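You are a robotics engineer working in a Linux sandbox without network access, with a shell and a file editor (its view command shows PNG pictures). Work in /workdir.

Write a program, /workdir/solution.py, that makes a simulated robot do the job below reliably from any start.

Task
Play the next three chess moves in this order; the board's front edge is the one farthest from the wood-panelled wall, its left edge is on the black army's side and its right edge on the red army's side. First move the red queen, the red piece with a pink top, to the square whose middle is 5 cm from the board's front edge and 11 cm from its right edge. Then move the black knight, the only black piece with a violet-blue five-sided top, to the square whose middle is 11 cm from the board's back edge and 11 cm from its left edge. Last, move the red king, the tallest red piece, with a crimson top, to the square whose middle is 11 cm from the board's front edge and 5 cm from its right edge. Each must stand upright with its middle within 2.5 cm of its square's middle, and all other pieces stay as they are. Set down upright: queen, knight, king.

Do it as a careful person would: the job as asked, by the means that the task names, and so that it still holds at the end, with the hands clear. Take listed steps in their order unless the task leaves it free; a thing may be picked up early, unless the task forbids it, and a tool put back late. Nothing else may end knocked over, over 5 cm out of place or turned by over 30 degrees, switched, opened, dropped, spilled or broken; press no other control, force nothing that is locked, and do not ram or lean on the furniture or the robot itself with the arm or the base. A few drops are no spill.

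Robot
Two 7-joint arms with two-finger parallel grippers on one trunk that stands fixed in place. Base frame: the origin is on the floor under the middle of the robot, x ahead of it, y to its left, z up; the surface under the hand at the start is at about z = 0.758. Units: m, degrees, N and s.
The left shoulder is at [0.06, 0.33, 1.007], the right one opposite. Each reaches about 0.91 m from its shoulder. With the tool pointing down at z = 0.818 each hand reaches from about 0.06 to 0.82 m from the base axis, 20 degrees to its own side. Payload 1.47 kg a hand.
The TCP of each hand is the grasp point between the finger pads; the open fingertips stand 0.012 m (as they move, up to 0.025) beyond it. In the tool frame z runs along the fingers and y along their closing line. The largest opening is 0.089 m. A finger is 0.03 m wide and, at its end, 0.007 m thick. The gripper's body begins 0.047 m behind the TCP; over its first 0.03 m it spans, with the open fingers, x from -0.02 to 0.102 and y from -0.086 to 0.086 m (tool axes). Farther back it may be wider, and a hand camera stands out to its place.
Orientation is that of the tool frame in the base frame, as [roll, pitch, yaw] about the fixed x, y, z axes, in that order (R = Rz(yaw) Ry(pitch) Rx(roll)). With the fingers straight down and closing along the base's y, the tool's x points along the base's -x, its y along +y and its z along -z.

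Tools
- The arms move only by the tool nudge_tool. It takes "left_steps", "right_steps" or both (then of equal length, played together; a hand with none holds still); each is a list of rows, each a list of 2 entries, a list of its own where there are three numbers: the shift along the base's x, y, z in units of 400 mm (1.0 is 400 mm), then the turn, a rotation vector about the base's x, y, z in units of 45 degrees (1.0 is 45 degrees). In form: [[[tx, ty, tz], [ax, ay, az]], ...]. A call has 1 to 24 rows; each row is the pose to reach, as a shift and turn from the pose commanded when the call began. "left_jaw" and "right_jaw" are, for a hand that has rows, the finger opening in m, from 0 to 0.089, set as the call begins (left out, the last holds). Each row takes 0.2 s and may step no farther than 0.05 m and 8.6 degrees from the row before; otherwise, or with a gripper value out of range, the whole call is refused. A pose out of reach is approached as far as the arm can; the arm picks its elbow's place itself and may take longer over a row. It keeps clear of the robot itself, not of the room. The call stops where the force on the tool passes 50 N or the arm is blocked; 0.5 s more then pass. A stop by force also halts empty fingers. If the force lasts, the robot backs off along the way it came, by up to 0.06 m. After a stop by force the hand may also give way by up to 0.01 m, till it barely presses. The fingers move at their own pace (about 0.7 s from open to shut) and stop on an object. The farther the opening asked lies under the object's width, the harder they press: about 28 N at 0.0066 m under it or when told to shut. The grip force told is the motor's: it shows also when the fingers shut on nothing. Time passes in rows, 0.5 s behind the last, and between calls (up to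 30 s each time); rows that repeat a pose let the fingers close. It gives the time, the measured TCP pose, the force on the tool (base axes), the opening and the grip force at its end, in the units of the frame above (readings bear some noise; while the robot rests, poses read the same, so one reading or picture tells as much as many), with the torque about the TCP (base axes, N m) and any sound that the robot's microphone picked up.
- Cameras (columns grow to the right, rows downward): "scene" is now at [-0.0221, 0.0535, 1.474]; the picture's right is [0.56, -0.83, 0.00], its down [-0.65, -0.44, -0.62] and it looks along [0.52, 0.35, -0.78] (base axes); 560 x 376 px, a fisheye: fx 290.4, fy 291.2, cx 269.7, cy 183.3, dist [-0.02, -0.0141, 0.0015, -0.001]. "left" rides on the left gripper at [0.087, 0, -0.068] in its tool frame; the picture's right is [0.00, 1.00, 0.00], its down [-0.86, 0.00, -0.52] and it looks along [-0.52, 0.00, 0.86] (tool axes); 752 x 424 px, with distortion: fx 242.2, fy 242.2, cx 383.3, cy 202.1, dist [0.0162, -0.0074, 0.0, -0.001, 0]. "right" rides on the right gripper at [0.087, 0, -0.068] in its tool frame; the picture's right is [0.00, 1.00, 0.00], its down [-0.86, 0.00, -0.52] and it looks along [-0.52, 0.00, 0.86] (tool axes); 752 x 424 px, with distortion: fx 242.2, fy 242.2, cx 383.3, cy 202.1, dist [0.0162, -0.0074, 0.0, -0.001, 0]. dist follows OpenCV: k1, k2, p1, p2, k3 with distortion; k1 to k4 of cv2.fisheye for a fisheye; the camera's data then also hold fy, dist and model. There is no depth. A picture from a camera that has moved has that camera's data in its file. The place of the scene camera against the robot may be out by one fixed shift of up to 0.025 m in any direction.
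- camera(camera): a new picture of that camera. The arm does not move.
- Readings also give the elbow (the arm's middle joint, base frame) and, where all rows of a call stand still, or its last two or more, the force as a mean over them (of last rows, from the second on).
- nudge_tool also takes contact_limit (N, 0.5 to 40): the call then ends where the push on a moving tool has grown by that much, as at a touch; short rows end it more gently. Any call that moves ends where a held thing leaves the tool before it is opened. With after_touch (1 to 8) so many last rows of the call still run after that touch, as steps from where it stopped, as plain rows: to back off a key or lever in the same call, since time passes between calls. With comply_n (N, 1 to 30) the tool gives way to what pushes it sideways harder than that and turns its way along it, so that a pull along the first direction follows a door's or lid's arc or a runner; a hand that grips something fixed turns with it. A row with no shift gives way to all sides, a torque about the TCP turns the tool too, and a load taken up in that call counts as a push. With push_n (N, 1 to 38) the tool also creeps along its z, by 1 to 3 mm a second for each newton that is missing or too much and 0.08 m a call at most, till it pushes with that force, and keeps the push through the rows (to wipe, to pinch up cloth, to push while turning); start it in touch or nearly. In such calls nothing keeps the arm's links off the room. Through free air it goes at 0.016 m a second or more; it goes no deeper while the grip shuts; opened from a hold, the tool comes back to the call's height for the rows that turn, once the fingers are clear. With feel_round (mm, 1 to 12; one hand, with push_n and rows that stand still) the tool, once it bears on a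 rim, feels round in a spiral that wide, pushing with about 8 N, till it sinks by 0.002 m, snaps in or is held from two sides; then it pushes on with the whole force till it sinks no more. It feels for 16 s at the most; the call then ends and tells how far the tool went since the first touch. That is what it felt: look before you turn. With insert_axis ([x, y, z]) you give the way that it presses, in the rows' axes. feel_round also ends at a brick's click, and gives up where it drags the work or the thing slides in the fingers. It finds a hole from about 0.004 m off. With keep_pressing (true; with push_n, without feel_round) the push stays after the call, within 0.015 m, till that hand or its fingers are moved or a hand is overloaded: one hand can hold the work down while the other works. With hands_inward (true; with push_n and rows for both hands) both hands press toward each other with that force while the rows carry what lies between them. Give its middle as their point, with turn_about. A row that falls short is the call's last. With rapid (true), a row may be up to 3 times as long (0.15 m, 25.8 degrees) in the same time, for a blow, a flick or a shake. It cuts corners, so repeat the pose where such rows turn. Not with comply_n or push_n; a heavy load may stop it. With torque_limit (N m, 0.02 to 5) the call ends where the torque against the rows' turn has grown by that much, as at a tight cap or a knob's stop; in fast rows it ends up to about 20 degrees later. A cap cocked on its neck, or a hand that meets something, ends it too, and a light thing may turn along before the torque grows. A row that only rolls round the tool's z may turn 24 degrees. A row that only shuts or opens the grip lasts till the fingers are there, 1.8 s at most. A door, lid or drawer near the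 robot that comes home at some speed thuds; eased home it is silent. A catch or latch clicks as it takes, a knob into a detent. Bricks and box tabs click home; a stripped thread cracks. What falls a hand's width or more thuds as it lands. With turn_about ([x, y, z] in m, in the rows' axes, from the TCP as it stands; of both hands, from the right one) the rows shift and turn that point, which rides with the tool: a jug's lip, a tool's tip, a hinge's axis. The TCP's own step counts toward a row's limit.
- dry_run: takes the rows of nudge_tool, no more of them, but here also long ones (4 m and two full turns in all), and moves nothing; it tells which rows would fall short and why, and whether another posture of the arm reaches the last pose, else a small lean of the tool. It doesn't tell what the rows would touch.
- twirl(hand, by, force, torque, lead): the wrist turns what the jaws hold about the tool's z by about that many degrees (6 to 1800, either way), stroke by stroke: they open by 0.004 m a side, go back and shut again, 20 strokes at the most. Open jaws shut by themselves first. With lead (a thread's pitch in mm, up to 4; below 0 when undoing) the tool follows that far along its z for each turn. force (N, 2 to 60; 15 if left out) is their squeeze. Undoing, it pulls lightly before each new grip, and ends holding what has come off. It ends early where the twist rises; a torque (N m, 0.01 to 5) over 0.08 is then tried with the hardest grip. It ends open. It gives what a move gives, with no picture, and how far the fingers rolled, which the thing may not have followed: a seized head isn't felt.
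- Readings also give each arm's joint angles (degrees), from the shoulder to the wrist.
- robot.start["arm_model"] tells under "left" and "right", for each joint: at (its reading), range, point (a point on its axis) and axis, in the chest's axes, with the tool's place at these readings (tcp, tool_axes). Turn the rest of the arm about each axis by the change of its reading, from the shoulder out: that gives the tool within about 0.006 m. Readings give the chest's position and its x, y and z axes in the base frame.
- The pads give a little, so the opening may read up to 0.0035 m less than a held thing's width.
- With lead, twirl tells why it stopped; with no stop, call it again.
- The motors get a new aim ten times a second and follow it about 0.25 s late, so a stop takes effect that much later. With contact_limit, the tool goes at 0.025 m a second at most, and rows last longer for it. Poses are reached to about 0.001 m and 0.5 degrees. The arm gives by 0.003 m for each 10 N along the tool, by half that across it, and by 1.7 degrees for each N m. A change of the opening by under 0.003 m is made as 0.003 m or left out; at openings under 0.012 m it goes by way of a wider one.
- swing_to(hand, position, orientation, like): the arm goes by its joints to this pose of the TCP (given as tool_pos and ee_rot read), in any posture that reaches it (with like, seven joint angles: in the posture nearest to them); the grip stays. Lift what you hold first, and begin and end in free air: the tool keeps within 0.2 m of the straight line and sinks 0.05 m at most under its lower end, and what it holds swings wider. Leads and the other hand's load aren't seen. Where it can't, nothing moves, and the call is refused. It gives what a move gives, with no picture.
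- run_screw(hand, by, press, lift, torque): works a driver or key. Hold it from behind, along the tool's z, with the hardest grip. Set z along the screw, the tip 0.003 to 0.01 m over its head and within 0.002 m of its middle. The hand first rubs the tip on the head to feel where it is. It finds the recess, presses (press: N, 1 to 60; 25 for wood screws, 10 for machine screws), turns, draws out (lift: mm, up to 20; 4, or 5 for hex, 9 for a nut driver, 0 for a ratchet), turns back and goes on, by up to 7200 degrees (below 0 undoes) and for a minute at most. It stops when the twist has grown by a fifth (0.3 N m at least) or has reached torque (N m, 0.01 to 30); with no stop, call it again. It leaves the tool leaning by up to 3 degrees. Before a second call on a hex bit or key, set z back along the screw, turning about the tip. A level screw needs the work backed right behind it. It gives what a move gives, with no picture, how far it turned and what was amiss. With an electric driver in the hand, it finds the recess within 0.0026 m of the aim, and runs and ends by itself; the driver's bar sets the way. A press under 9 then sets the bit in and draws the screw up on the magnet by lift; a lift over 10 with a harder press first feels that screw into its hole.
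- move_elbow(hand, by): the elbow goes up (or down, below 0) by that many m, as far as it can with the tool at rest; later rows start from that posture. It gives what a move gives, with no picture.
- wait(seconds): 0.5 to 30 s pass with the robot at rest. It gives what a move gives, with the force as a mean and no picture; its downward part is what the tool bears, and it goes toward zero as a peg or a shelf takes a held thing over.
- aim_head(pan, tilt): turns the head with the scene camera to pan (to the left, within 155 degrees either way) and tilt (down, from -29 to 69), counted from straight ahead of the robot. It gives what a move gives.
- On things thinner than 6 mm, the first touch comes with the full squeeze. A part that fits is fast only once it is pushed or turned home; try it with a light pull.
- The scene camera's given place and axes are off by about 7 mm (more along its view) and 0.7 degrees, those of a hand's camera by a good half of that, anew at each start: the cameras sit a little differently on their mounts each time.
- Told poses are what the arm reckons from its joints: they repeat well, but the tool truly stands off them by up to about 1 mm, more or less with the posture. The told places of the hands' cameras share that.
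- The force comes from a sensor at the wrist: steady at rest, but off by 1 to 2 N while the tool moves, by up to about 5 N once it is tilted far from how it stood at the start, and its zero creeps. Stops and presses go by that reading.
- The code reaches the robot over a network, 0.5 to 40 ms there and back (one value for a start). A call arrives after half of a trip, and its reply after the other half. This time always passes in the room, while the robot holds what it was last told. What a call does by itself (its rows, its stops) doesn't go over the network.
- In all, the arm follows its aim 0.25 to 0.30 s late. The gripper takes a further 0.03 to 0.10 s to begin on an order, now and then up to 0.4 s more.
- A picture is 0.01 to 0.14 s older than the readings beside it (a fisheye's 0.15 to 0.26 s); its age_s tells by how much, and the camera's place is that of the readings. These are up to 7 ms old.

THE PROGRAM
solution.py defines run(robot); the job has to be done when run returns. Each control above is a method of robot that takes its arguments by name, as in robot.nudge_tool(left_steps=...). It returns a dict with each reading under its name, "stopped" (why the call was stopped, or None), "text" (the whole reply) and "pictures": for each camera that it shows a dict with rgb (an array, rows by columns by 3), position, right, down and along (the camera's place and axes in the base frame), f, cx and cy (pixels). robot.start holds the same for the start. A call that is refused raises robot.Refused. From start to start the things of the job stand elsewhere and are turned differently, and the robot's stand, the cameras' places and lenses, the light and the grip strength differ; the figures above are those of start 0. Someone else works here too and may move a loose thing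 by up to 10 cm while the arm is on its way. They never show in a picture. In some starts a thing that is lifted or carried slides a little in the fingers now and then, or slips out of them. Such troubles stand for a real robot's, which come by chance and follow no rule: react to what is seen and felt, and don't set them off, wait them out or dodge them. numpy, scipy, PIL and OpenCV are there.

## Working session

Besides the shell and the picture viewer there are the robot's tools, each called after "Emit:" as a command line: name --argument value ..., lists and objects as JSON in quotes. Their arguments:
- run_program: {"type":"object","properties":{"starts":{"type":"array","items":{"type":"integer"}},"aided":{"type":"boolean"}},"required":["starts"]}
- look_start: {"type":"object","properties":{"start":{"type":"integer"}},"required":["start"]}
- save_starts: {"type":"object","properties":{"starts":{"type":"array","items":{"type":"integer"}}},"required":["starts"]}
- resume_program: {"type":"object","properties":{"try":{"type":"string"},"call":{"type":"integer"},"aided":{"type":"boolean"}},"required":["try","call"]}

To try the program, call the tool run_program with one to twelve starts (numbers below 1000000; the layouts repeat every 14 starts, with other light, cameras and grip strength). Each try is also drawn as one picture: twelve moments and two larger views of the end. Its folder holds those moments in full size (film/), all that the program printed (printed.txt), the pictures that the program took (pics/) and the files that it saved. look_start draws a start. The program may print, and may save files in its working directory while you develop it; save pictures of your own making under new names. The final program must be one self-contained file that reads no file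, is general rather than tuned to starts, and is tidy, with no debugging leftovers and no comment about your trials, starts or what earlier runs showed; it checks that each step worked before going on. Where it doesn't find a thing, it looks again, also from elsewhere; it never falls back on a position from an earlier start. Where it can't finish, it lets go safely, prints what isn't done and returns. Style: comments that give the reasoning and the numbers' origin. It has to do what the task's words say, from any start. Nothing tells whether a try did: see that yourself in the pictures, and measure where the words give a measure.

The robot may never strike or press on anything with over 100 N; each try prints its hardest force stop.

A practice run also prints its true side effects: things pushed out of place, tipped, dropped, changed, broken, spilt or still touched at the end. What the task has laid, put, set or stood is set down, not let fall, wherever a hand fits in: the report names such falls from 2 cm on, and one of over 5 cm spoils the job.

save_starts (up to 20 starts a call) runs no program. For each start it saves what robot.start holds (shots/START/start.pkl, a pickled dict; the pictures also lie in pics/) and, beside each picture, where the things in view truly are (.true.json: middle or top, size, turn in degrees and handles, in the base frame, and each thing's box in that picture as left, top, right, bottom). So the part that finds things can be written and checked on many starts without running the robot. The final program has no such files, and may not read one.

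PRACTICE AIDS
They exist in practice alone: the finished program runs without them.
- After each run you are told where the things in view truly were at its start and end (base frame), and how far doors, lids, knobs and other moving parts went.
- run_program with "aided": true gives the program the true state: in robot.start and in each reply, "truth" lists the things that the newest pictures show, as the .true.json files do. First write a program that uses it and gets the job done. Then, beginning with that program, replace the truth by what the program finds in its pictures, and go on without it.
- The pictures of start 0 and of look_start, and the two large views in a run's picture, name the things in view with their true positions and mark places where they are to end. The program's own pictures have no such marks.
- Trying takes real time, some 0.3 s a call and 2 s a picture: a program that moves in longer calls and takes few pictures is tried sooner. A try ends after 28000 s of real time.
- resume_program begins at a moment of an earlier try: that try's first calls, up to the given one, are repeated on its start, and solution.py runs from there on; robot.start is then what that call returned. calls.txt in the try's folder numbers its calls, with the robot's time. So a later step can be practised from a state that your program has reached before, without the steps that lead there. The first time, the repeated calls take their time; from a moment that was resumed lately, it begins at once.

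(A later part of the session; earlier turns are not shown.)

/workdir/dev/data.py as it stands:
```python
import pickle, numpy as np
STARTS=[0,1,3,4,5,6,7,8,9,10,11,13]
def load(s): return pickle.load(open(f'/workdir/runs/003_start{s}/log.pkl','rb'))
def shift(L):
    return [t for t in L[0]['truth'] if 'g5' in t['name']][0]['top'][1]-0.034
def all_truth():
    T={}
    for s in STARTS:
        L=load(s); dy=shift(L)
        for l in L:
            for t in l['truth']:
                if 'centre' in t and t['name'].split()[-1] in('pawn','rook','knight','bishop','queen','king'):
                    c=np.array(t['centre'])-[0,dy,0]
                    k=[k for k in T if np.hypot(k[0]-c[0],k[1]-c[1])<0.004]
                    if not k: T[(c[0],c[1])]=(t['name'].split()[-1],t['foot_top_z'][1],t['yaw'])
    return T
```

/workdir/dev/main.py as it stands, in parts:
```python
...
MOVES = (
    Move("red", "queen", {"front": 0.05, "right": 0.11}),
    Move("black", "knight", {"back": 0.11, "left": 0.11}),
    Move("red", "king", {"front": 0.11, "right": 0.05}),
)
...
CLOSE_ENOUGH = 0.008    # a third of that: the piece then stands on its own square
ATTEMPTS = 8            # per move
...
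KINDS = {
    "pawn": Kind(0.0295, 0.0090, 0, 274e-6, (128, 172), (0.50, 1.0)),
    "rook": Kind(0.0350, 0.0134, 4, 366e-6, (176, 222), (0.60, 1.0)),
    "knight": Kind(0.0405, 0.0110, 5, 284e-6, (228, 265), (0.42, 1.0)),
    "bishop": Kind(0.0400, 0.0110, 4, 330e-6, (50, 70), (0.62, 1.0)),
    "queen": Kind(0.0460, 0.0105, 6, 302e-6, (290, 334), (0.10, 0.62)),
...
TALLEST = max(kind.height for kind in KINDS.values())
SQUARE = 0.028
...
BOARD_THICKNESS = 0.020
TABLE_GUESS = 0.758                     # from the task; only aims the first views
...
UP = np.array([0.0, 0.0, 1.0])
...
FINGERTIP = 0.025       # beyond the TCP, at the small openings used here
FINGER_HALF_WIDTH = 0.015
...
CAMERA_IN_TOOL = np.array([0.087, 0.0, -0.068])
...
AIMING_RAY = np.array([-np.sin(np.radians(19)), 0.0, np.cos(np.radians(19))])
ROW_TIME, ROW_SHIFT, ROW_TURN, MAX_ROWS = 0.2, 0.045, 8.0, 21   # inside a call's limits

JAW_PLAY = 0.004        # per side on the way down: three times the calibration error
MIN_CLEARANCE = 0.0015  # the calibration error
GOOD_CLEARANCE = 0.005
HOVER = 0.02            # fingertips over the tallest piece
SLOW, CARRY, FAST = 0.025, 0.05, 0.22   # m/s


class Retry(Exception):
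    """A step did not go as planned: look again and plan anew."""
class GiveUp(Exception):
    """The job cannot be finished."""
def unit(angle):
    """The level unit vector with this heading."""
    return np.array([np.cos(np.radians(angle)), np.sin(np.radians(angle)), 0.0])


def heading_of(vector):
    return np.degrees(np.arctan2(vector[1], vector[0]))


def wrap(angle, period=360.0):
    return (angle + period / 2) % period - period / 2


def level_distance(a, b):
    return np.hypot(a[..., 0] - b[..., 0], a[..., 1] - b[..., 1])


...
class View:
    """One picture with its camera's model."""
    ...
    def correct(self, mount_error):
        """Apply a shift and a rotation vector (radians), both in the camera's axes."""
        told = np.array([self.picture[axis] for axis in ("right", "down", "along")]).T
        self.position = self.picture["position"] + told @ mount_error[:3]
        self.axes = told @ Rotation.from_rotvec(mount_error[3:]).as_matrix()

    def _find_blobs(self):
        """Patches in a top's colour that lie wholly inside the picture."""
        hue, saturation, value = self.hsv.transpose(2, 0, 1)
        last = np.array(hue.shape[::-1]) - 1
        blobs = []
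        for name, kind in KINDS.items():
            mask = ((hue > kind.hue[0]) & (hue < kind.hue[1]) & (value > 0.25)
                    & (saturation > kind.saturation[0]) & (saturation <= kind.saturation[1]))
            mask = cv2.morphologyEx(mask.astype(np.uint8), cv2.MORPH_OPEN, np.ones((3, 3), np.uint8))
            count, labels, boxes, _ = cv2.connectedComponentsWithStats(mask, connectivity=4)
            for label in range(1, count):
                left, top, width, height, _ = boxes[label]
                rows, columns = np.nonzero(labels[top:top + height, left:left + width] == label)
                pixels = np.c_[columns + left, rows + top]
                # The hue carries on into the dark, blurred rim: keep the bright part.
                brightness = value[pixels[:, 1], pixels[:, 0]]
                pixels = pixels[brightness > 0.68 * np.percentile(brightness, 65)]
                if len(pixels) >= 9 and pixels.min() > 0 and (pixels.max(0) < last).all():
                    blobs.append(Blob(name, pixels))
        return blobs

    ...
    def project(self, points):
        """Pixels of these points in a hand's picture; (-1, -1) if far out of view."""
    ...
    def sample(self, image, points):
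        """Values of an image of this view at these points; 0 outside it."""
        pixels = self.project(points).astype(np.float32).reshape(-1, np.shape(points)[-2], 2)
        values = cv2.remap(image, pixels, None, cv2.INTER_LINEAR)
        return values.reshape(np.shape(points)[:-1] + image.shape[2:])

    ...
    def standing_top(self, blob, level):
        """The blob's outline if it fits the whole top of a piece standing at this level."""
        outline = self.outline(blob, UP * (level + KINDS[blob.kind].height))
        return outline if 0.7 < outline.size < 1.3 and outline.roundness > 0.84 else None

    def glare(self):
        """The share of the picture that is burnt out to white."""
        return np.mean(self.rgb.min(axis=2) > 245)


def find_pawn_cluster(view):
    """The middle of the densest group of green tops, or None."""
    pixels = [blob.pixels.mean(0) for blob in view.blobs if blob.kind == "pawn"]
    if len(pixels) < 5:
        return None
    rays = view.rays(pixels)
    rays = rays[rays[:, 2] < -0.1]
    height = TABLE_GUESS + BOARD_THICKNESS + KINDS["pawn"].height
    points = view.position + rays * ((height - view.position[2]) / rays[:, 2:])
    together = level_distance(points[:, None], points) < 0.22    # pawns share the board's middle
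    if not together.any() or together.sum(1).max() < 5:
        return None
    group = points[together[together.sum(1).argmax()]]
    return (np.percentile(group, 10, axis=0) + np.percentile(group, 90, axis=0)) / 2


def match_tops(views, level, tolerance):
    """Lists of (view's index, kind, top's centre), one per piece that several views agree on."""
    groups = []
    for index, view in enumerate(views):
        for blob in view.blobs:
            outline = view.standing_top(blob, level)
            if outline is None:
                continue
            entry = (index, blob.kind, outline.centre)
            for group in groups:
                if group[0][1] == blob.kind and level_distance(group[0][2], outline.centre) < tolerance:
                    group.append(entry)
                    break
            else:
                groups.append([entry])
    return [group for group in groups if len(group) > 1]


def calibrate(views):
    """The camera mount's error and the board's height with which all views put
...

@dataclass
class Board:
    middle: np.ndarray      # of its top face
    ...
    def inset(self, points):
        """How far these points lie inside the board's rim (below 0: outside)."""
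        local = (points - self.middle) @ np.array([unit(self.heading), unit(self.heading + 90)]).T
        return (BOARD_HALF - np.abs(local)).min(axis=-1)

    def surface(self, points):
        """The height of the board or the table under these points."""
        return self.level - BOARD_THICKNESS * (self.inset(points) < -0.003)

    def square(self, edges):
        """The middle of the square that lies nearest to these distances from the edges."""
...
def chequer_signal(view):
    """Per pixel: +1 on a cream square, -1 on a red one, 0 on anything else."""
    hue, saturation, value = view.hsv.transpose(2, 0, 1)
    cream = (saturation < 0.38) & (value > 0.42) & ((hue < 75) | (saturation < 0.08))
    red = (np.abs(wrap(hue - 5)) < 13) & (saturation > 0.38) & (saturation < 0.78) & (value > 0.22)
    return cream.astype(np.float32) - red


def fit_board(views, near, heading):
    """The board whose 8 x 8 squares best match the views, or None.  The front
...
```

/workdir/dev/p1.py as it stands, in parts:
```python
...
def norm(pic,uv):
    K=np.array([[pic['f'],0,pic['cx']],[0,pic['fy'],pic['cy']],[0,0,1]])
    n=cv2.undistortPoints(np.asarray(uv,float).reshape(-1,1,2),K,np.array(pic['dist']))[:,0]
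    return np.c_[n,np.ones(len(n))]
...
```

```bash
cd /workdir; python3 - <<'E'
import sys; sys.path.insert(0,'/workdir/dev')
from data import *
import main as m, cv2, pickle
ims=[]
for s in (5,0):
    L=load(s); v=m.View(L[0]['pic']); print(s,[ (b.kind,len(b.pixels)) for b in v.blobs if b.kind=='pawn'])
    ims.append(cv2.resize(v.rgb[60:200,170:390],None,fx=3,fy=3,interpolation=cv2.INTER_NEAREST))
cv2.imwrite('/tmp/show.png',np.hstack(ims)[:,:,::-1])
st=pickle.load(open('shots/0/start.pkl','rb'))
print(st.keys())
for h in ('left','right'):
    am=st['arm_model'][h]
    print(am if not isinstance(am,dict) else {k:(v if k!='joints' else v[-2:]) for k,v in am.items()})
import glob
print({tuple(np.round(pickle.load(open(f,'rb'))['chest position'],2)) for f in glob.glob('shots/*/start.pkl')})
E
```

```text
5 [('pawn', 27), ('pawn', 14), ('pawn', 107), ('pawn', 12)]
0 [('pawn', 26), ('pawn', 11), ('pawn', 112), ('pawn', 9), ('pawn', 9)]
dict_keys(['stopped', 'text', 'time', 'left_tool_pos', 'left_ee_rot', 'left_contact_force', 'left_moment', 'left_width', 'left_grip_force', 'left_joint angles', 'left_elbow', 'right_tool_pos', 'right_ee_rot', 'right_contact_force', 'right_moment', 'right_width', 'right_grip_force', 'right_joint angles', 'right_elbow', 'chest position', 'chest axes', 'head pan, tilt', 'pictures', 'arm_model'])
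{'at': [39.79, -14.36, -14.06, 118.35, -3.58, 75.66, -152.94], 'range': [[-175.0, 175.0], [-116.0, 118.0], [-175.0, 175.0], [-3.0, 181.0], [-175.0, 175.0], [-95.0, 178.0], [-175.0, 175.0]], 'point': [[0.06, 0.33, 0.0], [0.06, 0.33, 0.0], [0.0041, 0.3765, 0.2838], [0.0502, 0.3547, 0.2965], [0.365, 0.1995, 0.2864], [0.365, 0.1995, 0.2864], [0.4327, 0.165, 0.1894]], 'axis': [[0.0, 0.0, -1.0], [0.6399, 0.7685, 0.0], [0.1906, -0.1588, -0.9687], [0.4399, 0.896, -0.0603], [-0.8629, 0.4403, 0.2482], [0.4546, 0.8907, 0.0001], [0.0004, -0.0004, 1.0]], 'slides': [False, False, False, False, False, False, False], 'tcp': [0.4326, 0.165, 0.0396], 'tool_axes': [[-1.0, -0.0003, 0.0004], [-0.0003, 1.0, 0.0004], [-0.0004, 0.0004, -1.0]]}
{'at': [-27.58, 27.49, 47.69, 94.0, -21.55, 68.18, -154.94], 'range': [[-175.0, 175.0], [-116.0, 118.0], [-175.0, 175.0], [-3.0, 181.0], [-175.0, 175.0], [-95.0, 178.0], [-175.0, 175.0]], 'point': [[0.06, -0.33, 0.0], [0.06, -0.33, 0.0], [0.1799, -0.3926, 0.2599], [0.2256, -0.3727, 0.2436], [0.55, -0.2525, 0.1832], [0.55, -0.2525, 0.1832], [0.6188, -0.2203, 0.0862]], 'axis': [[0.0, 0.0, 1.0], [0.4629, 0.8864, 0.0], [0.4091, -0.2137, 0.8871], [-0.2699, 0.9003, 0.3414], [0.841, 0.3931, -0.3718], [-0.4233, 0.906, 0.0005], [-0.0003, 0.0004, -1.0]], 'slides': [False, False, False, False, False, False, False], 'tcp': [0.6188, -0.2203, -0.0636], 'tool_axes': [[-1.0, 0.0003, 0.0003], [0.0003, 1.0, 0.0004], [-0.0003, 0.0004, -1.0]]}
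{(np.float64(-0.0), np.float64(-0.0), np.float64(1.01))}
```

View /tmp/show.png

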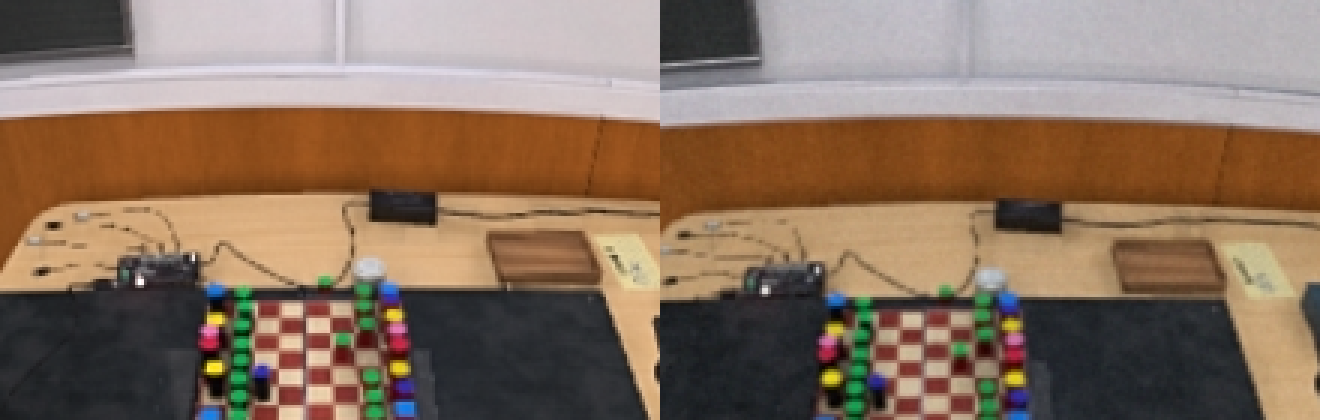

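```bash
cd /workdir; python3 - <<'E'
s=open('dev/main.py').read()

s=s.replace('''    def _find_blobs(self):
        """Patches in a top's colour that lie wholly inside the picture."""
        hue, saturation, value = self.hsv.transpose(2, 0, 1)
        last = np.array(hue.shape[::-1]) - 1
        blobs = []
        for name, kind in KINDS.items():
            mask = ((hue > kind.hue[0]) & (hue < kind.hue[1]) & (value > 0.25)
                    & (saturation > kind.saturation[0]) & (saturation <= kind.saturation[1]))
            mask = cv2.morphologyEx(mask.astype(np.uint8), cv2.MORPH_OPEN, np.ones((3, 3), np.uint8))
''','''    def coloured_like(self, kind):
        """A mask of the pixels in the colour of this kind's top."""
        hue, saturation, value = self.hsv.transpose(2, 0, 1)
        return ((hue > kind.hue[0]) & (hue < kind.hue[1]) & (value > 0.25)
                & (saturation > kind.saturation[0]) & (saturation <= kind.saturation[1])).astype(np.uint8)

    def _find_blobs(self):
        """Patches in a top's colour that lie wholly inside the picture."""
        value = self.hsv[:, :, 2]
        last = np.array(value.shape[::-1]) - 1
        blobs = []
        for name, kind in KINDS.items():
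            mask = cv2.morphologyEx(self.coloured_like(kind), cv2.MORPH_OPEN, np.ones((3, 3), np.uint8))
''')
a=s.index('def find_pawn_cluster'); b=s.index('def match_tops')
s=s[:a]+'''def find_pawn_cluster(view):
    """The middle of the densest group of green tops, or None.  From afar the
    tops run together, so their pixels are counted, not their blobs."""
    pixels = np.argwhere(view.coloured_like(KINDS["pawn"]))[:, ::-1]
    if len(pixels) < 30:        # three tops, as the head camera sees them
        return None
    rays = view.rays(pixels[::1 + len(pixels) // 1000])
    rays = rays[rays[:, 2] < -0.1]
    height = TABLE_GUESS + BOARD_THICKNESS + KINDS["pawn"].height
    points = view.position + rays * ((height - view.position[2]) / rays[:, 2:])
    points = points[np.hypot(points[:, 0], points[:, 1]) < 1.1]     # in reach
    together = level_distance(points[:, None], points) < 8 * SQUARE
    if not together.any() or together.sum(1).max() < 30:
        return None
    group = points[together[together.sum(1).argmax()]]
    return (np.percentile(group, 10, axis=0) + np.percentile(group, 90, axis=0)) / 2


'''+s[b:]

a=s.index('@dataclass\nclass Piece'); 
s=s[:a]+'''@dataclass(eq=False)
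class Piece:
    kind: str
    foot: np.ndarray        # the middle of its underside
    corner: float           # the heading of one of its top's corners
    seen_in: list = field(default_factory=list)     # the views that show its whole top
    tints: list = field(default_factory=list)       # (redness, weight) of points on its side

    @property
    def shape(self):
        return KINDS[self.kind]

    @property
    def top(self):
        return self.foot + UP * self.shape.height

    @property
    def redness(self):
        """About 0.15 for a black piece, 0.4 to 1 for a red one; nan if its side is unseen."""
        return np.average([t for t, _ in self.tints], weights=[w for _, w in self.tints]) if self.tints else np.nan

    @property
    def army(self):
        return "red" if self.redness > 0.3 else "black" if self.redness <= 0.3 else None

    def stands_at(self, other, tolerance=SAME_PLACE):
        return self.kind == other.kind and level_distance(self.foot, other.foot) < tolerance

    def columns(self):
        """Upright cylinders (x, y, radius, top's height) that enclose the piece."""
        return np.array([[*self.foot[:2], self.shape.radius, self.top[2]]])


def columns_of(pieces):
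    return np.vstack([piece.columns() for piece in pieces] + [np.zeros((0, 4))])


def standing_pieces(view, level, board=None):
    """The pieces whose whole, level top this view shows, on the board or beside it."""
    pieces = []
    for blob in view.blobs:
        options = []
        for support in (level, level - BOARD_THICKNESS) if board else (level,):
            outline = view.standing_top(blob, support)
            if outline and (board is None or np.isclose(board.surface(outline.centre), support)):
                options.append(outline)
        if options:
            best = min(options, key=lambda outline: abs(outline.size - 1))
            pieces.append(Piece(blob.kind, best.centre - UP * KINDS[blob.kind].height, best.corner, [view]))
    return pieces


def merge_sightings(views, level, board=None):
    """The pieces of all views, each once, with the tints of their sides."""
    groups = []
    for view in views:
        for piece in standing_pieces(view, level, board):
            for group in groups:
                if piece.stands_at(group[0]):
                    group.append(piece)
                    break
            else:
                groups.append([piece])
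    pieces = []
    for group in groups:
        sides = max(group[0].shape.sides, 1)
        corner = np.angle(sum(np.exp(1j * sides * np.radians(p.corner)) for p in group)) / sides
        pieces.append(Piece(group[0].kind, np.median([p.foot for p in group], axis=0),
                            np.degrees(corner), [p.seen_in[0] for p in group]))
    for view in views:
        squares = view.rgb[chequer_signal(view) < 0].astype(float)
        red = np.median(squares[:, 0] - squares[:, 1]) if len(squares) else np.inf
        for piece in pieces:
            if view in piece.seen_in:
                piece.tints += side_tints(piece, view, columns_of([p for p in pieces if p is not piece]), red)
    return pieces


def hidden(points, eye, columns):
    """For each point: does one of the columns stand between it and the eye?"""
    sight = eye - points
    steps = np.linspace(0.002, 0.06, 15)[:, None, None]     # rises to above any piece
    along = points + steps * sight / sight[:, 2:]
    inside = level_distance(along[:, :, None], columns) < columns[:, 2] + 0.001
    return np.any(inside & (along[:, :, None, 2] < columns[:, 3] + 0.001), axis=(0, 2))


def side_tints(piece, view, others, red):
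    """(redness, weight) for the visible points of the piece's side.  Redness is
    red less green, over that of the red squares.  The sides are glossy and mirror
    the board most when seen from straight above, so slanting views weigh more."""
    toward = heading_of(view.position - piece.foot)
    side = np.array([piece.foot + 0.008 * unit(toward + turn) + UP * piece.shape.height * share
                     for turn in (-25, 0, 25) for share in (0.2, 0.35, 0.5, 0.65, 0.8)])
    top, rim = view.project([piece.top, piece.top + piece.shape.radius * unit(toward)])
    clear = np.linalg.norm(view.project(side) - top, axis=1) > np.linalg.norm(rim - top) + 2    # 2 pixels of blur
    colours = view.sample(view.rgb, side)[clear & ~hidden(side, view.position, others)].astype(float)
    slant = level_distance(view.position, piece.top) / (view.position[2] - piece.top[2])
    return [((r - g) / red, min(slant, 1.0) ** 2) for r, g, _ in colours if r > 0]


@dataclass
class Scene:
    board: Board
    pieces: list

    def find(self, move):
        """The move's piece, if two views agree that it stands; else None."""
        found = [piece for piece in self.pieces
                 if (piece.army, piece.kind) == (move.army, move.kind) and len(piece.seen_in) > 1]
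        return (max if move.army == "red" else min)(found, key=lambda piece: piece.redness, default=None)

    def miss(self, move):
        """How far the move's piece stands from the middle of its square."""
        piece = self.find(move)
        return level_distance(piece.foot, self.board.square(move.edges)) if piece else np.inf

    def obstacles(self, but):
        return columns_of([piece for piece in self.pieces if piece is not but])


def read_scene(views, level, earlier=None):
    """The board and its pieces from calibrated views, or None."""
    if earlier:
        near, heading = earlier.board.middle, earlier.board.heading
    else:
        pieces = merge_sightings(views, level)
        red, black = ([piece.foot for piece in pieces if piece.army == army] for army in ("red", "black"))
        if min(len(red), len(black)) < 3:
            return None
        # The black army is on the left, so for a player at the front edge the
        # back lies a right angle clockwise of the way from red to black.
        red, black = np.median(red, axis=0), np.median(black, axis=0)
        near, heading = (red + black) / 2, heading_of(black - red) - 90
    board = fit_board(views, np.r_[near[:2], level], heading)
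    if board is None:
        return None
    scene = Scene(board, merge_sightings(views, level, board))
    for piece in scene.pieces:      # a piece that has not moved keeps what is known of its colour
        for before in earlier.pieces if earlier else ():
            if piece.stands_at(before):
                piece.tints += before.tints
    return scene


# ------------------------------------------------------------------- motion

class Pose(namedtuple("Pose", "position heading lean")):
    """A tool pose whose closing line is level.  heading: of the tool's x, the
    camera's side; lean: of the fingers from straight down toward that side."""

    @property
    def axes(self):
        return Rotation.from_euler("ZY", [self.heading, -self.lean], degrees=True).as_matrix() @ np.diag([1, -1, -1])

    def shifted(self, by):
        return self._replace(position=self.position + by)

    def at_height(self, z):
        return self._replace(position=np.r_[self.position[:2], z])


class Arm:
    """One arm with its gripper and camera."""

    def __init__(self, robot, side):
        self.robot, self.side = robot, side
        self.reading = robot.start
        self.mount_error = None     # of the camera, once calibrated
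        self.glare = 0.0
        model = robot.start["arm_model"][side]
        self.shoulder = np.add(robot.start["chest position"], model["point"][0])
        # Headings are counted without wrapping, from the turn on which the last
        # joint is at mid-range with the camera ahead, so that it never meets its stop.
        self.heading = heading_of(self.axes[:, 0])
        self.heading -= 360 * round((self.heading - model["at"][6] * model["axis"][6][2]) / 360)

    def read(self, name):
        return self.reading[f"{self.side}_{name}"]

    @property
    def axes(self):
        return Rotation.from_euler("xyz", self.read("ee_rot"), degrees=True).as_matrix()

    @property
    def pose(self):
        heading = self.heading + wrap(heading_of(self.axes[:, 1]) + 90 - self.heading)
        lean = np.degrees(np.arctan2(self.axes[:, 2] @ unit(heading), -self.axes[2, 2]))
        return Pose(np.array(self.read("tool_pos")), heading, lean)

    def outward(self, point):
        return heading_of(point - self.shoulder)

    def reaches(self, pose):
        """The wrist lies WRIST_BEHIND the TCP and WRIST_ASIDE of the tool's axis, toward the shoulder."""
        fingers = pose.axes[:, 2]
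        stretch = pose.position - WRIST_BEHIND * fingers - self.shoulder
        along = stretch @ fingers
        return np.hypot(along, np.linalg.norm(stretch - along * fingers) - WRIST_ASIDE) < WRIST_REACH

    def _steps(self, poses, speed):
        """(position, axes, heading) for each row from the present pose through these."""
        last, steps = self.pose, []
        twist = Rotation.from_matrix(last.axes.T @ self.axes).as_rotvec()     # what Pose cannot express
        for pose in poses:
            turn = np.hypot(pose.heading - last.heading, pose.lean - last.lean) + np.degrees(np.linalg.norm(twist))
            shift = np.linalg.norm(pose.position - last.position)
            count = int(np.ceil(max(shift / speed / ROW_TIME, turn / ROW_TURN, 1) - 0.01))
            for share in np.arange(1, count + 1) / count:
                step = Pose(*(a + share * (b - a) for a, b in zip(last, pose)))
                steps.append((step.position, step.axes @ Rotation.from_rotvec((1 - share) * twist).as_matrix(),
                              step.heading))
            last, twist = pose, np.zeros(3)
        return steps

    def move(self, *poses, speed=FAST, **options):
        """Go through these poses in straight lines.  Returns why the arm stopped early, or None."""
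        steps = self._steps(poses, speed)
        steps += steps[-1:] * 2     # the arm lags; it is at rest for the next reading
        origin, axes = self.pose.position, self.axes
        while steps:
            rows = []
            for position, turned, _ in steps[:MAX_ROWS]:
                turn = Rotation.from_matrix(turned @ axes.T).as_rotvec(degrees=True)
                if np.linalg.norm(turn) > 100:      # beyond, rotation vectors stretch the steps past the limit
                    break
                rows.append([((position - origin) / 0.4).tolist(), (turn / 45).tolist()])
            self.reading = self.robot.nudge_tool(**{f"{self.side}_steps": rows}, **options)
            origin, axes, self.heading = steps[len(rows) - 1]
            steps = steps[len(rows):]
            if self.reading["stopped"]:
                self.heading = self.pose.heading
                return self.reading["stopped"]
        return None

    def go(self, *poses, tolerance=0.005, **options):
        """Like move, but the last pose has to be reached."""
        for path in (poses, poses[-1:], poses[-1:]):
            stopped = self.move(*path, **options)
            if stopped:
                raise Retry(f"the {self.side} arm was stopped: {stopped}")
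            if np.linalg.norm(self.pose.position - poses[-1].position) < tolerance:
                return
        raise Retry(f"the {self.side} arm did not reach its pose")

    def set_jaw(self, opening):
        """Returns the opening that the fingers came to."""
        still = [[[0.0] * 3, [0.0] * 3]] * 3
        self.reading = self.robot.nudge_tool(**{f"{self.side}_steps": still, f"{self.side}_jaw": float(opening)})
        return self.read("width")

    def look(self):
        view = View(self.robot.camera(camera=self.side)["pictures"][self.side])
        if self.mount_error is not None:
            view.correct(self.mount_error)
        return view

    def aimed_at(self, point, turn, lean, distance):
        """The pose from which the camera sees the point at this distance, leaning more if out of reach."""
        for more in range(0, 31, 5):
            pose = Pose(point, self.outward(point) + turn * (1 - more / 60), lean + more)
            pose = pose.shifted(-pose.axes @ (distance * AIMING_RAY + CAMERA_IN_TOOL))
            if self.reaches(pose):
                return pose
        return None

    def park(self):
        """Out to its own side, at the shoulder's height: clear of the board and the other arm."""
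        target = Pose(self.shoulder + [0.36, 0.2 * self.shoulder[1], 0.015], 0.0, 15.0)
        if np.linalg.norm(target.position - self.pose.position) > 0.01 or abs(self.pose.heading) > 5:
            self.go(target, tolerance=0.02)


# ----------------------------------------------------------------- planning

def finger_points(opening):
    """Points on the edges of both fingers, at most 5 mm apart near the tips (tool axes)."""
    return np.array([[x, side * (opening / 2 + out), FINGERTIP - back]
                     for back, thickness in FINGER_PROFILE for out in (0, thickness / 2, thickness)
                     for x in np.linspace(-FINGER_HALF_WIDTH, FINGER_HALF_WIDTH, 7) for side in (-1, 1)
                     if out != thickness / 2 or abs(x) == FINGER_HALF_WIDTH])


def gap(beside, above):
    """The distance to an upright prism from the distances to its side and its top."""
    return np.where((beside > 0) & (above > 0), np.hypot(beside, above), np.maximum(beside, above))


def clearance(points, places, columns, board):
    """For each place: how near these points, shifted to there, come to the columns or the board."""
    least = np.full(len(places), 0.02)      # farther is of no interest
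    points = points[points[:, 2] + places[:, 2].min() < board.level + TALLEST + 0.02]
    span = np.hypot(points[:, 0], points[:, 1]).max() + 0.02
    for column in columns:
        near = level_distance(places, column) < span + column[2]
        shifted = places[near, None] + points
        gaps = gap(level_distance(shifted, column) - column[2], shifted[..., 2] - column[3])
        least[near] = np.minimum(least[near], gaps.min(axis=1))
    if points[:, 2].min() + places[:, 2].min() < board.level + GOOD_CLEARANCE:
        shifted = places[:, None] + points
        least = np.minimum(least, gap(-board.inset(shifted), shifted[..., 2] - board.level).min(axis=1))
    return least


Grasp = namedtuple("Grasp", "cost arm pick place opening clearance")


def plan_grasps(arm, scene, piece, goal):
    """Ways for this arm to take the piece and to set it down at the goal, the best first.

    The hand keeps its orientation on the way, so the piece stays upright.  It
    comes and goes vertically, so the fingers are nowhere nearer to another
    piece than at the two ends."""
    shape, obstacles = piece.shape, scene.obstacles(piece)
    opening = 2 * (shape.radius + JAW_PLAY)
    fingers = finger_points(opening)
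    depths, offsets = (grid.ravel() for grid in np.meshgrid(GRIP_DEPTHS, GRIP_OFFSETS))
    grasps = []
    for heading in arm.outward((piece.foot + goal) / 2) + np.arange(-100, 101, 4):
        leans = 0
        for lean in range(0, 36, 5):
            pose = Pose(piece.top, heading, lean)
            # depth: of the fingertips' middle under the top; offset: of that middle from the piece's axis
            picks = piece.top - FINGERTIP * pose.axes[:, 2] - np.outer(depths, UP) + np.outer(offsets, unit(heading))
            ends = np.vstack([picks, picks + goal - piece.foot])
            far = pose.shifted(-FINGERTIP * pose.axes[:, 2] + 0.01 * unit(arm.outward(piece.foot)))
            if not all(arm.reaches(far.shifted(across + UP * z))
                       for across in (np.zeros(3), goal - piece.foot) for z in (-0.03, 0.05)):
                continue
            room = clearance(fingers @ pose.axes.T, ends, obstacles, scene.board).reshape(2, -1).min(axis=0)
            # The pads' middle, half the depth up from the tips, should meet the piece's axis.
            off_pad = np.abs(offsets - depths / 2 * np.tan(np.radians(lean)))
            off_flats = abs(wrap(heading + 90 - piece.corner - 180 / shape.sides, 180 / shape.sides if shape.sides % 2
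                                 else 360 / shape.sides))
            # Each term is about 1 where it begins to matter.
            cost = ((np.maximum(GOOD_CLEARANCE - room, 0) / 0.001) ** 2 - room / 0.01
                    + ((max(GRIP_DEPTHS) - depths) / 0.009) ** 2 + (off_pad / 0.006) ** 2
                    + (lean / 20) ** 2 + (off_flats / 30) ** 2 + ((heading - arm.outward(goal)) / 120) ** 2)
            cost[room < MIN_CLEARANCE] = np.inf
            best = cost.argmin()
            if np.isfinite(cost[best]):
                pick = pose._replace(position=picks[best])
                grasps.append(Grasp(cost[best], arm, pick, pick.shifted(goal - piece.foot), opening, room[best]))
            leans += 1
            if leans == 2:
                break
    return sorted(grasps, key=lambda grasp: grasp.cost)


def plan_carry(scene, piece, grasp):
    """The poses from above the piece's place to above its goal.

    A piece that slips from low down stays on its feet and harms no other, so
    it is led round the others as low as there is room for it."""
    pick, board = grasp.pick, scene.board
    rim = [piece.foot + piece.shape.radius * unit(angle) for angle in range(0, 360, 30)]
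    points = np.vstack([finger_points(2 * piece.shape.radius) @ pick.axes.T, rim - pick.position])
    cell = 0.003
    travel = (grasp.place.position - pick.position)[:2]
    axes = [np.arange(np.floor(min(end, 0) / cell) - 20, np.ceil(max(end, 0) / cell) + 21) * cell for end in travel]
    grid = np.stack(np.meshgrid(*axes, indexing="ij"), axis=-1).reshape(-1, 2)
    first, last = (np.linalg.norm(grid - end, axis=1).argmin() for end in (np.zeros(2), travel))
    links = cKDTree(grid).query_pairs(2.3 * cell, output_type="ndarray")      # 16 directions
    lengths = np.linalg.norm(grid[links[:, 0]] - grid[links[:, 1]], axis=1)
    for lift in LIFTS:
        height = pick.position[2] - piece.foot[2] + board.level + lift
        places = np.c_[grid + pick.position[:2], np.full(len(grid), height)]
        room = clearance(points, places, scene.obstacles(piece), board)
        # Near the two ends the room is what it is; in between it has to be good.
        needed = np.minimum(GOOD_CLEARANCE, np.min([
            room[end] - 0.001 + 0.1 * np.linalg.norm(grid - grid[end], axis=1) for end in (first, last)], axis=0))
        free = (room >= needed)[links].all(axis=1)
        toll = 1 + (np.maximum(2.5 * GOOD_CLEARANCE - room, 0) / 0.003) ** 2
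        graph = coo_matrix(((lengths * toll[links].mean(axis=1))[free], links[free].T), shape=(len(grid),) * 2)
        cost, previous = dijkstra(graph, directed=False, indices=first, return_predecessors=True)
        if np.isfinite(cost[last]):
            way = [last]
            while way[-1] != first:
                way.append(previous[way[-1]])
            way = [pick._replace(position=places[index]) for index in way[::-1]]
            return way[:-1] + [grasp.place.at_height(height)]
    return None


# ------------------------------------------------------------------ playing

class Player:
    def __init__(self, robot):
        self.robot = robot
        self.arms = [Arm(robot, side) for side in ("left", "right")]
        self.arm = None         # the one that is over the board
        self.middle = None      # of the board, at the height of the pawns' tops
        self.level = TABLE_GUESS + BOARD_THICKNESS
        self.scene = None
        self.played = []

    @property
    def hover_height(self):
        return self.level + TALLEST + HOVER + FINGERTIP

    def rise(self, arm):
        """Straight up until the fingers are over all pieces."""
        if arm.pose.position[2] < self.hover_height - 0.005:
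            arm.go(arm.pose.at_height(self.hover_height), speed=CARRY)

    def use(self, arm):
        if self.arm not in (None, arm):
            self.rise(self.arm)
            self.arm.park()
        self.arm = arm

    def find_board(self):
        """Roughly: with the head camera, turning it, else with the hand cameras."""
        for pan, tilt in ((0, 45), (35, 45), (-35, 45), (0, 62), (70, 45), (-70, 45)):
            self.robot.aim_head(pan=pan, tilt=tilt)
            self.robot.wait(seconds=0.5)    # its pictures are up to 0.26 s old
            self.middle = find_pawn_cluster(View(self.robot.camera(camera="scene")["pictures"]["scene"]))
            if self.middle is not None:
                return
        for arm in self.arms:
            self.use(arm)
            for turn in (0, 40, -40):
                arm.go(arm.pose._replace(heading=turn, lean=55))
                self.middle = find_pawn_cluster(arm.look())
                if self.middle is not None:
                    return
        raise GiveUp("the board is not in view")

    def survey(self, arm):
        """Look at the board from several sides and renew the scene."""
        self.use(arm)
        self.rise(arm)
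        views = []
        for turn, lean, distance in SURVEY:
            pose = arm.aimed_at(self.middle, turn, lean, distance)
            if pose:
                arm.go(pose.at_height(max(pose.position[2], self.hover_height)))
                views.append(arm.look())
        if len(views) < 3:
            raise Retry("the board cannot be seen from enough sides")
        arm.glare = np.mean([view.glare() for view in views])
        fit = calibrate(views)
        if fit is None:
            raise Retry("the views of the board do not agree")
        arm.mount_error, self.level = fit
        scene = read_scene(views, self.level, self.scene)
        if scene is None:
            raise Retry("the board's squares were not found")
        self.scene, self.middle = scene, scene.board.middle + UP * KINDS["pawn"].height

    def plan(self, move):
        piece, goal = self.scene.find(move), self.scene.board.square(move.edges)
        if piece is None:
            raise Retry(f"the {move.army} {move.kind} is not to be seen standing")
        grasps = [grasp for arm in self.arms for grasp in plan_grasps(arm, self.scene, piece, goal)[:3]]
        for grasp in sorted(grasps, key=lambda g: g.cost + 0.5 * (g.arm is not self.arm) + 30 * g.arm.glare):
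            way = plan_carry(self.scene, piece, grasp)
            if way:
                return piece, grasp, way
        raise Retry(f"there is no room to move the {move.army} {move.kind}")

    def check_unchanged(self, piece, way):
        """The piece still stands where it stood, and no other has come near its way."""
        view = self.arm.look()
        seen = standing_pieces(view, self.level, self.scene.board)
        trace("check", view, piece, seen)
        if not any(other.stands_at(piece, JAW_PLAY) for other in seen):
            raise Retry(f"the {piece.kind} is not where it was")
        for other in seen:
            near = min(level_distance(other.foot, pose.position) for pose in way) < 0.05
            if near and not any(other.stands_at(known) for known in self.scene.pieces):
                raise Retry(f"a {other.kind} has moved")

    def play(self, move):
        piece, grasp, way = self.plan(move)
        arm = grasp.arm
        trace("plan", piece, grasp, way)
        if arm is not self.arm:
            self.survey(arm)
            piece, grasp, way = self.plan(move)
            arm = grasp.arm
            self.use(arm)
            trace("plan", piece, grasp, way)
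        arm.set_jaw(grasp.opening)
        arm.go(grasp.pick.at_height(self.hover_height), tolerance=0.001)
        self.check_unchanged(piece, way)
        arm.go(grasp.pick, speed=SLOW, contact_limit=TOUCH, tolerance=0.0015)
        self.check_unchanged(piece, way)
        width = arm.set_jaw(0)
        trace("held", arm, piece, grasp)
        if not 1.3 * piece.shape.radius < width < 2 * piece.shape.radius + 0.003:
            arm.set_jaw(grasp.opening)
            raise Retry(f"the fingers did not close on the {piece.kind}")
        try:
            arm.go(way[0], speed=SLOW)
            trace("held", arm, piece, grasp)
            arm.go(*way[1:], speed=CARRY, tolerance=0.001)
            trace("held", arm, piece, grasp)
            stopped = arm.move(grasp.place.shifted(-0.006 * UP), speed=0.006, contact_limit=TOUCH)
            trace("down", arm, stopped, grasp)
            trace("held", arm, piece, grasp)
        finally:
            arm.set_jaw(grasp.opening)
        self.played.append(move)

    def play_all(self):
        for arm in self.arms:
            arm.park()
        self.find_board()
        arm = min(self.arms, key=lambda arm: level_distance(arm.shoulder, self.middle))
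        for _ in range(ATTEMPTS * len(MOVES)):
            try:
                self.survey(self.arm or arm)
                trace("survey", self)
                pending = [move for move in MOVES if move not in self.played or self.scene.miss(move) > CLOSE_ENOUGH]
                if not pending:
                    return
                self.play(pending[0])
            except Retry as reason:
                print(f"Looking again: {reason}")
                trace("retry", self, reason)
        raise GiveUp("too many attempts")


def run(robot):
    player = Player(robot)
    try:
        player.play_all()
    except GiveUp as reason:
        print(f"Not done: {reason}")
    if player.arm:
        player.rise(player.arm)
        player.arm.park()
'''
s=s.replace('''ROW_TIME, ROW_SHIFT, ROW_TURN, MAX_ROWS = 0.2, 0.045, 8.0, 21   # inside a call's limits
''','''ROW_TIME, ROW_TURN, MAX_ROWS = 0.2, 7.4, 24     # a call's limits; 8.6 degrees less a margin
# From the arm model; upper arm and forearm make 0.649, of which the last 2 % are sluggish.
WRIST_BEHIND, WRIST_ASIDE, WRIST_REACH = 0.2468, 0.076, 0.635
# (turn from the arm's outward heading, lean, distance) of a survey's views: wide
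# apart for the calibration, and near enough for 20 pixels across a top.
SURVEY = ((0, 25, 0.27), (55, 15, 0.25), (0, 45, 0.23), (-55, 15, 0.25), (0, 8, 0.22))
''')
s=s.replace('''SLOW, CARRY, FAST = 0.025, 0.05, 0.22   # m/s
''','''SLOW, CARRY, FAST = 0.025, 0.04, 0.22   # m/s
TOUCH = 3.0             # N: over the 2 N by which the sensor errs in motion
SAME_PLACE = 0.006      # sightings this near are of one piece: less than any radius
GRIP_DEPTHS = np.arange(0.010, 0.0281, 0.003)       # down to the middle of the tallest piece
GRIP_OFFSETS = np.arange(-0.010, 0.0101, 0.002)     # the piece's axis stays 5 mm inside the pads
LIFTS = (0.015, 0.025, 0.037, 0.047, 0.06)          # the last three clear pawns, knights and kings
''')
open('dev/main.py','w').write(s)
E
cat > dev/tail.py <<'E'


# ---- development only
import pickle as _pickle
_LOG = []
def _r(a, n=1): return np.round(np.asarray(a) * 1000, n).tolist()
def trace(what, *a):
    if what == "plan":
        piece, g, way = a
        print("plan", piece.kind, _r(piece.foot, 0), g.arm.side, "head %.0f lean %.0f cost %.1f room %.1f" % (g.pick.heading, g.pick.lean, g.cost, g.clearance * 1000),
              "tip", _r(g.pick.position + FINGERTIP * g.pick.axes[:, 2] - piece.top, 0), "lift", _r(way[0].position[2] - g.pick.position[2], 0), len(way))
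    elif what == "check":
        view, piece, seen = a
        d = [o.foot - piece.foot for o in seen if o.stands_at(piece, 0.02)]
        print(" check", _r(d), len(seen))
    elif what == "held":
        arm, piece, g = a
        v = arm.look()
        top = piece.top + arm.pose.position - g.pick.position
        o = [v.outline(b, top) for b in v.blobs if b.kind == piece.kind]
        o = [x for x in o if np.linalg.norm(x.centre - top) < 0.03]
        print(" held", arm.read("width"), [(_r((x.centre - top) @ Pose(0, g.pick.heading, 0).axes)[:2], round(x.size, 2), round(x.roundness, 2)) for x in o].__repr__().replace("np.float64", ""))
    elif what == "down":
        arm, stopped, g = a
        print(" down", _r(arm.pose.position - g.place.position), bool(stopped), arm.read("contact_force"))
    elif what == "survey":
        p = a[0]
        print("survey", p.arm.side, len(p.scene.pieces), round(p.level, 4), _r([p.scene.miss(m) for m in MOVES]), "t", p.arm.reading["time"])
_run = run
class _Rec:
    def __init__(s, robot): s._r = robot; s.start = robot.start; s.Refused = robot.Refused
    def __getattr__(s, name):
        def call(**kw):
            out = getattr(s._r, name)(**kw)
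            d = {k: v for k, v in dict(out).items() if k != "pictures"}
            d["pictures"] = {k: dict(v) for k, v in out["pictures"].items()}
            _LOG.append((name, kw, d))
            return out
        return call
def run(robot):
    try:
        _run(_Rec(robot))
    finally:
        _pickle.dump(_LOG, open("log.pkl", "wb"))
E
cat > dev/t1.py <<'E'
import sys; sys.path.insert(0,'/workdir/dev')
from data import *
import main as m, time, pickle
class R: start=pickle.load(open('/workdir/shots/0/start.pkl','rb'))
arms=[m.Arm(R,s) for s in ('left','right')]
print([a.pose for a in arms])
for s in STARTS:
    L=load(s); dy=shift(L)
    c=m.find_pawn_cluster(m.View(L[0]['pic'])); print(s,round(dy,2),'scene',None if c is None else (c-[0.7,0.05+dy,0]).round(3)[:2],end=' ')
    for off in (1,7):
        V=[m.View(L[off+i]['pic']) for i in range(5)]
        err,level=m.calibrate(V)
        sc=m.read_scene(V,level)
        b=sc.board
        wrong=[(p.kind,round(float(p.redness),2)) for p in sc.pieces if p.army!=('red' if p.foot[1]<b.middle[1] else 'black')]
        print(len(sc.pieces),[round(float(p.redness),2) for p in sc.pieces if p.kind=='knight'],wrong[:4],end=' ')
    print()
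    if s in (0,1,3,4):
      for mv in m.MOVES:
        p=sc.find(mv); goal=b.square(mv.edges)
        for a in arms:
            t=time.time(); G=m.plan_grasps(a,sc,p,goal); t1=time.time()
            if not G: print('   none',mv.kind,a.side); continue
            g=G[0]; way=m.plan_carry(sc,p,g)
            print('   ',mv.kind,a.side,'h %.0f l %.0f cost %.1f room %.1f'%(g.pick.heading,g.pick.lean,g.cost,g.clearance*1e3),((g.pick.position+m.FINGERTIP*g.pick.axes[:,2]-p.top)*1e3).round(),way and (len(way),round(way[0].position[2]-g.pick.position[2],3)),'%.1f %.1f'%(t1-t,time.time()-t1))
        p.foot=goal
E
python3 dev/t1.py
```

```text
[Pose(position=array([0.4326, 0.1649, 1.0468]), heading=np.float64(-180.0), lean=np.float64(-1.718598116599641e-30)), Pose(position=array([ 0.6186, -0.2204,  0.9434]), heading=np.float64(180.0), lean=np.float64(-3.447003349556629e-47))]
0 0.0 scene [-0.008 -0.005] 31 [0.86, 0.54, 0.19] [] 31 [0.7, 0.17, 0.45] [] 
    queen left h -1 l 20 cost 1.9 room 4.8 [  2.  -0. -25.] (26, np.float64(0.025)) 0.9 0.5
    queen right h 4 l 10 cost 0.5 room 5.1 [  2.   0. -28.] (26, np.float64(0.025)) 1.1 0.4
    knight left h -90 l 10 cost 1.6 room 4.3 [  0.  -8. -28.] (13, np.float64(0.015)) 1.2 0.2
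    knight right h 65 l 20 cost 5.0 room 4.9 [ -1.  -2. -10.] (13, np.float64(0.015)) 0.7 0.1
    king left h 6 l 15 cost 0.4 room 4.8 [  6.   1. -28.] (9, np.float64(0.015)) 0.8 0.1
    king right h 5 l 5 cost -0.3 room 6.2 [  4.   0. -28.] (10, np.float64(0.015)) 0.8 0.1
1 -0.1 scene [ 0.026 -0.   ] 31 [0.86, 0.5, 0.13] [] 31 [0.7, 0.17, 0.43] [] 
    queen left h -4 l 35 cost 5.9 room 4.3 [  6.  -0. -16.] (59, np.float64(0.015)) 0.5 0.3
    queen right h 12 l 0 cost -0.1 room 4.9 [  0.   0. -28.] (27, np.float64(0.037)) 0.9 0.6
    knight left h -85 l 25 cost 5.8 room 4.4 [  1. -10. -13.] (13, np.float64(0.015)) 1.3 0.2
    knight right h 86 l 15 cost 3.1 room 5.1 [ -0.  -6. -25.] (13, np.float64(0.015)) 1.3 0.2
    king left h -1 l 30 cost 3.6 room 4.6 [ 10.  -0. -19.] (10, np.float64(0.015)) 0.8 0.1
    king right h 5 l 0 cost -0.4 room 6.4 [  2.   0. -28.] (8, np.float64(0.015)) 1.2 0.1
3 0.0 scene [0.    0.016] 31 [0.83, 0.53, 0.15] [] 31 [0.72, 0.15, 0.48] [] 
    queen left h -1 l 20 cost 1.8 room 4.9 [  2.  -0. -25.] (26, np.float64(0.025)) 0.8 0.4
    queen right h 8 l 5 cost 0.1 room 5.1 [  2.   0. -28.] (27, np.float64(0.037)) 0.8 0.4
    knight left h -90 l 10 cost 1.4 room 4.4 [  0.  -8. -28.] (13, np.float64(0.015)) 0.9 0.2
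    knight right h 65 l 20 cost 5.0 room 5.1 [ -1.  -2. -10.] (13, np.float64(0.015)) 0.7 0.1
    king left h 6 l 15 cost 0.4 room 5.1 [  6.   1. -28.] (9, np.float64(0.015)) 0.6 0.1
    king right h 5 l 5 cost -0.3 room 6.4 [  4.   0. -28.] (9, np.float64(0.015)) 0.6 0.1
4 -0.1 scene [ 0.022 -0.008] 31 [0.89, 0.56, 0.15] [] 31 [0.74, 0.19, 0.45] [] 
    queen left h -4 l 35 cost 5.5 room 3.8 [  8.  -1. -22.] (29, np.float64(0.025)) 0.4 0.4
    queen right h 8 l 0 cost -0.1 room 6.2 [  0.   0. -28.] (29, np.float64(0.037)) 0.6 0.4
    knight left h -89 l 30 cost 6.0 room 4.9 [  0. -10. -13.] (13, np.float64(0.015)) 0.8 0.2
    knight right h 87 l 15 cost 3.1 room 5.2 [ -0.  -6. -25.] (13, np.float64(0.015)) 0.9 0.1
    king left h 3 l 30 cost 3.1 room 4.4 [ 10.   1. -22.] (9, np.float64(0.015)) 0.7 0.1
    king right h 5 l 0 cost -0.4 room 6.5 [  2.   0. -28.] (8, np.float64(0.015)) 0.7 0.1
5 -0.05 scene [ 0.016 -0.003] 31 [0.98, 0.64, 0.14] [] 31 [0.72, 0.13, 0.44] [] 
6 0.0 scene [0.013 0.031] 31 [0.82, 0.5, 0.2] [] 31 [0.74, 0.21, 0.48] [] 
7 -0.1 scene [-0.007  0.001] 31 [0.85, 0.48, 0.15] [] 31 [0.71, 0.18, 0.44] [] 
8 -0.05 scene [-0.003  0.015] 31 [0.8, 0.46, 0.12] [] 31 [0.7, 0.17, 0.45] [] 
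9 0.0 scene [-0.014  0.022] 31 [0.87, 0.54, 0.17] [] 31 [0.73, 0.2, 0.49] [] 
10 -0.1 scene [-0.01   0.015] 31 [0.84, 0.49, 0.16] [] 31 [0.72, 0.17, 0.45] [] 
11 -0.05 scene [0.019 0.01 ] 31 [0.86, 0.52, 0.15] [] 31 [0.73, 0.17, 0.45] [] 
13 -0.05 scene [0.011 0.009] 31 [0.78, 0.51, 0.16] [] 31 [0.73, 0.16, 0.45] [] 
```

```bash
cd /workdir; python3 - <<'E'
s=open('dev/main.py').read()
s=s.replace('''GRIP_DEPTHS = np.arange(0.010, 0.0281, 0.003)       # down to the middle of the tallest piece''','''GRIP_DEPTHS = np.arange(0.010, 0.0221, 0.003)       # to about mid-height, so the piece hangs steady''')
s=s.replace("LIFTS = (0.015, 0.025, 0.037, 0.047, 0.06) ","LIFTS = (0.015, 0.019, 0.025, 0.037, 0.047, 0.06) ")
open('dev/main.py','w').write(s)
E
python3 dev/t1.py | grep -v scene | head -14; cat dev/main.py dev/tail.py > solution.py
```

```text
[Pose(position=array([0.4326, 0.1649, 1.0468]), heading=np.float64(-180.0), lean=np.float64(-1.718598116599641e-30)), Pose(position=array([ 0.6186, -0.2204,  0.9434]), heading=np.float64(180.0), lean=np.float64(-3.447003349556629e-47))]
    queen left h -1 l 20 cost 1.6 room 4.9 [  2.  -0. -22.] (62, np.float64(0.019)) 0.4 0.4
    queen right h 8 l 10 cost 0.4 room 4.8 [  2.   0. -19.] (27, np.float64(0.019)) 0.4 0.3
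    knight left h -90 l 10 cost 1.2 room 5.3 [  0.  -8. -22.] (13, np.float64(0.015)) 0.6 0.2
    knight right h 65 l 20 cost 2.8 room 4.9 [ -1.  -2. -10.] (13, np.float64(0.015)) 0.5 0.1
    king left h 6 l 15 cost 0.3 room 4.8 [  4.   0. -22.] (9, np.float64(0.015)) 0.4 0.1
    king right h 5 l 5 cost -0.3 room 4.9 [  2.   0. -22.] (9, np.float64(0.015)) 0.4 0.1
    queen left h -4 l 35 cost 4.6 room 4.3 [  6.  -0. -16.] (59, np.float64(0.015)) 0.2 0.2
    queen right h 12 l 0 cost -0.1 room 4.9 [  0.   0. -22.] (27, np.float64(0.025)) 0.4 0.3
    knight left h -85 l 25 cost 4.0 room 4.4 [  1. -10. -13.] (13, np.float64(0.015)) 0.5 0.1
    knight right h 86 l 15 cost 2.4 room 4.9 [  0.   0. -10.] (13, np.float64(0.015)) 0.5 0.1
    king left h -1 l 30 cost 2.8 room 4.6 [ 10.  -0. -19.] (10, np.float64(0.015)) 0.3 0.1
    king right h 5 l 0 cost -0.4 room 6.5 [  2.   0. -22.] (8, np.float64(0.015)) 0.5 0.1
    queen left h -1 l 20 cost 1.6 room 5.1 [  2.  -0. -22.] (62, np.float64(0.019)) 0.4 0.3
```

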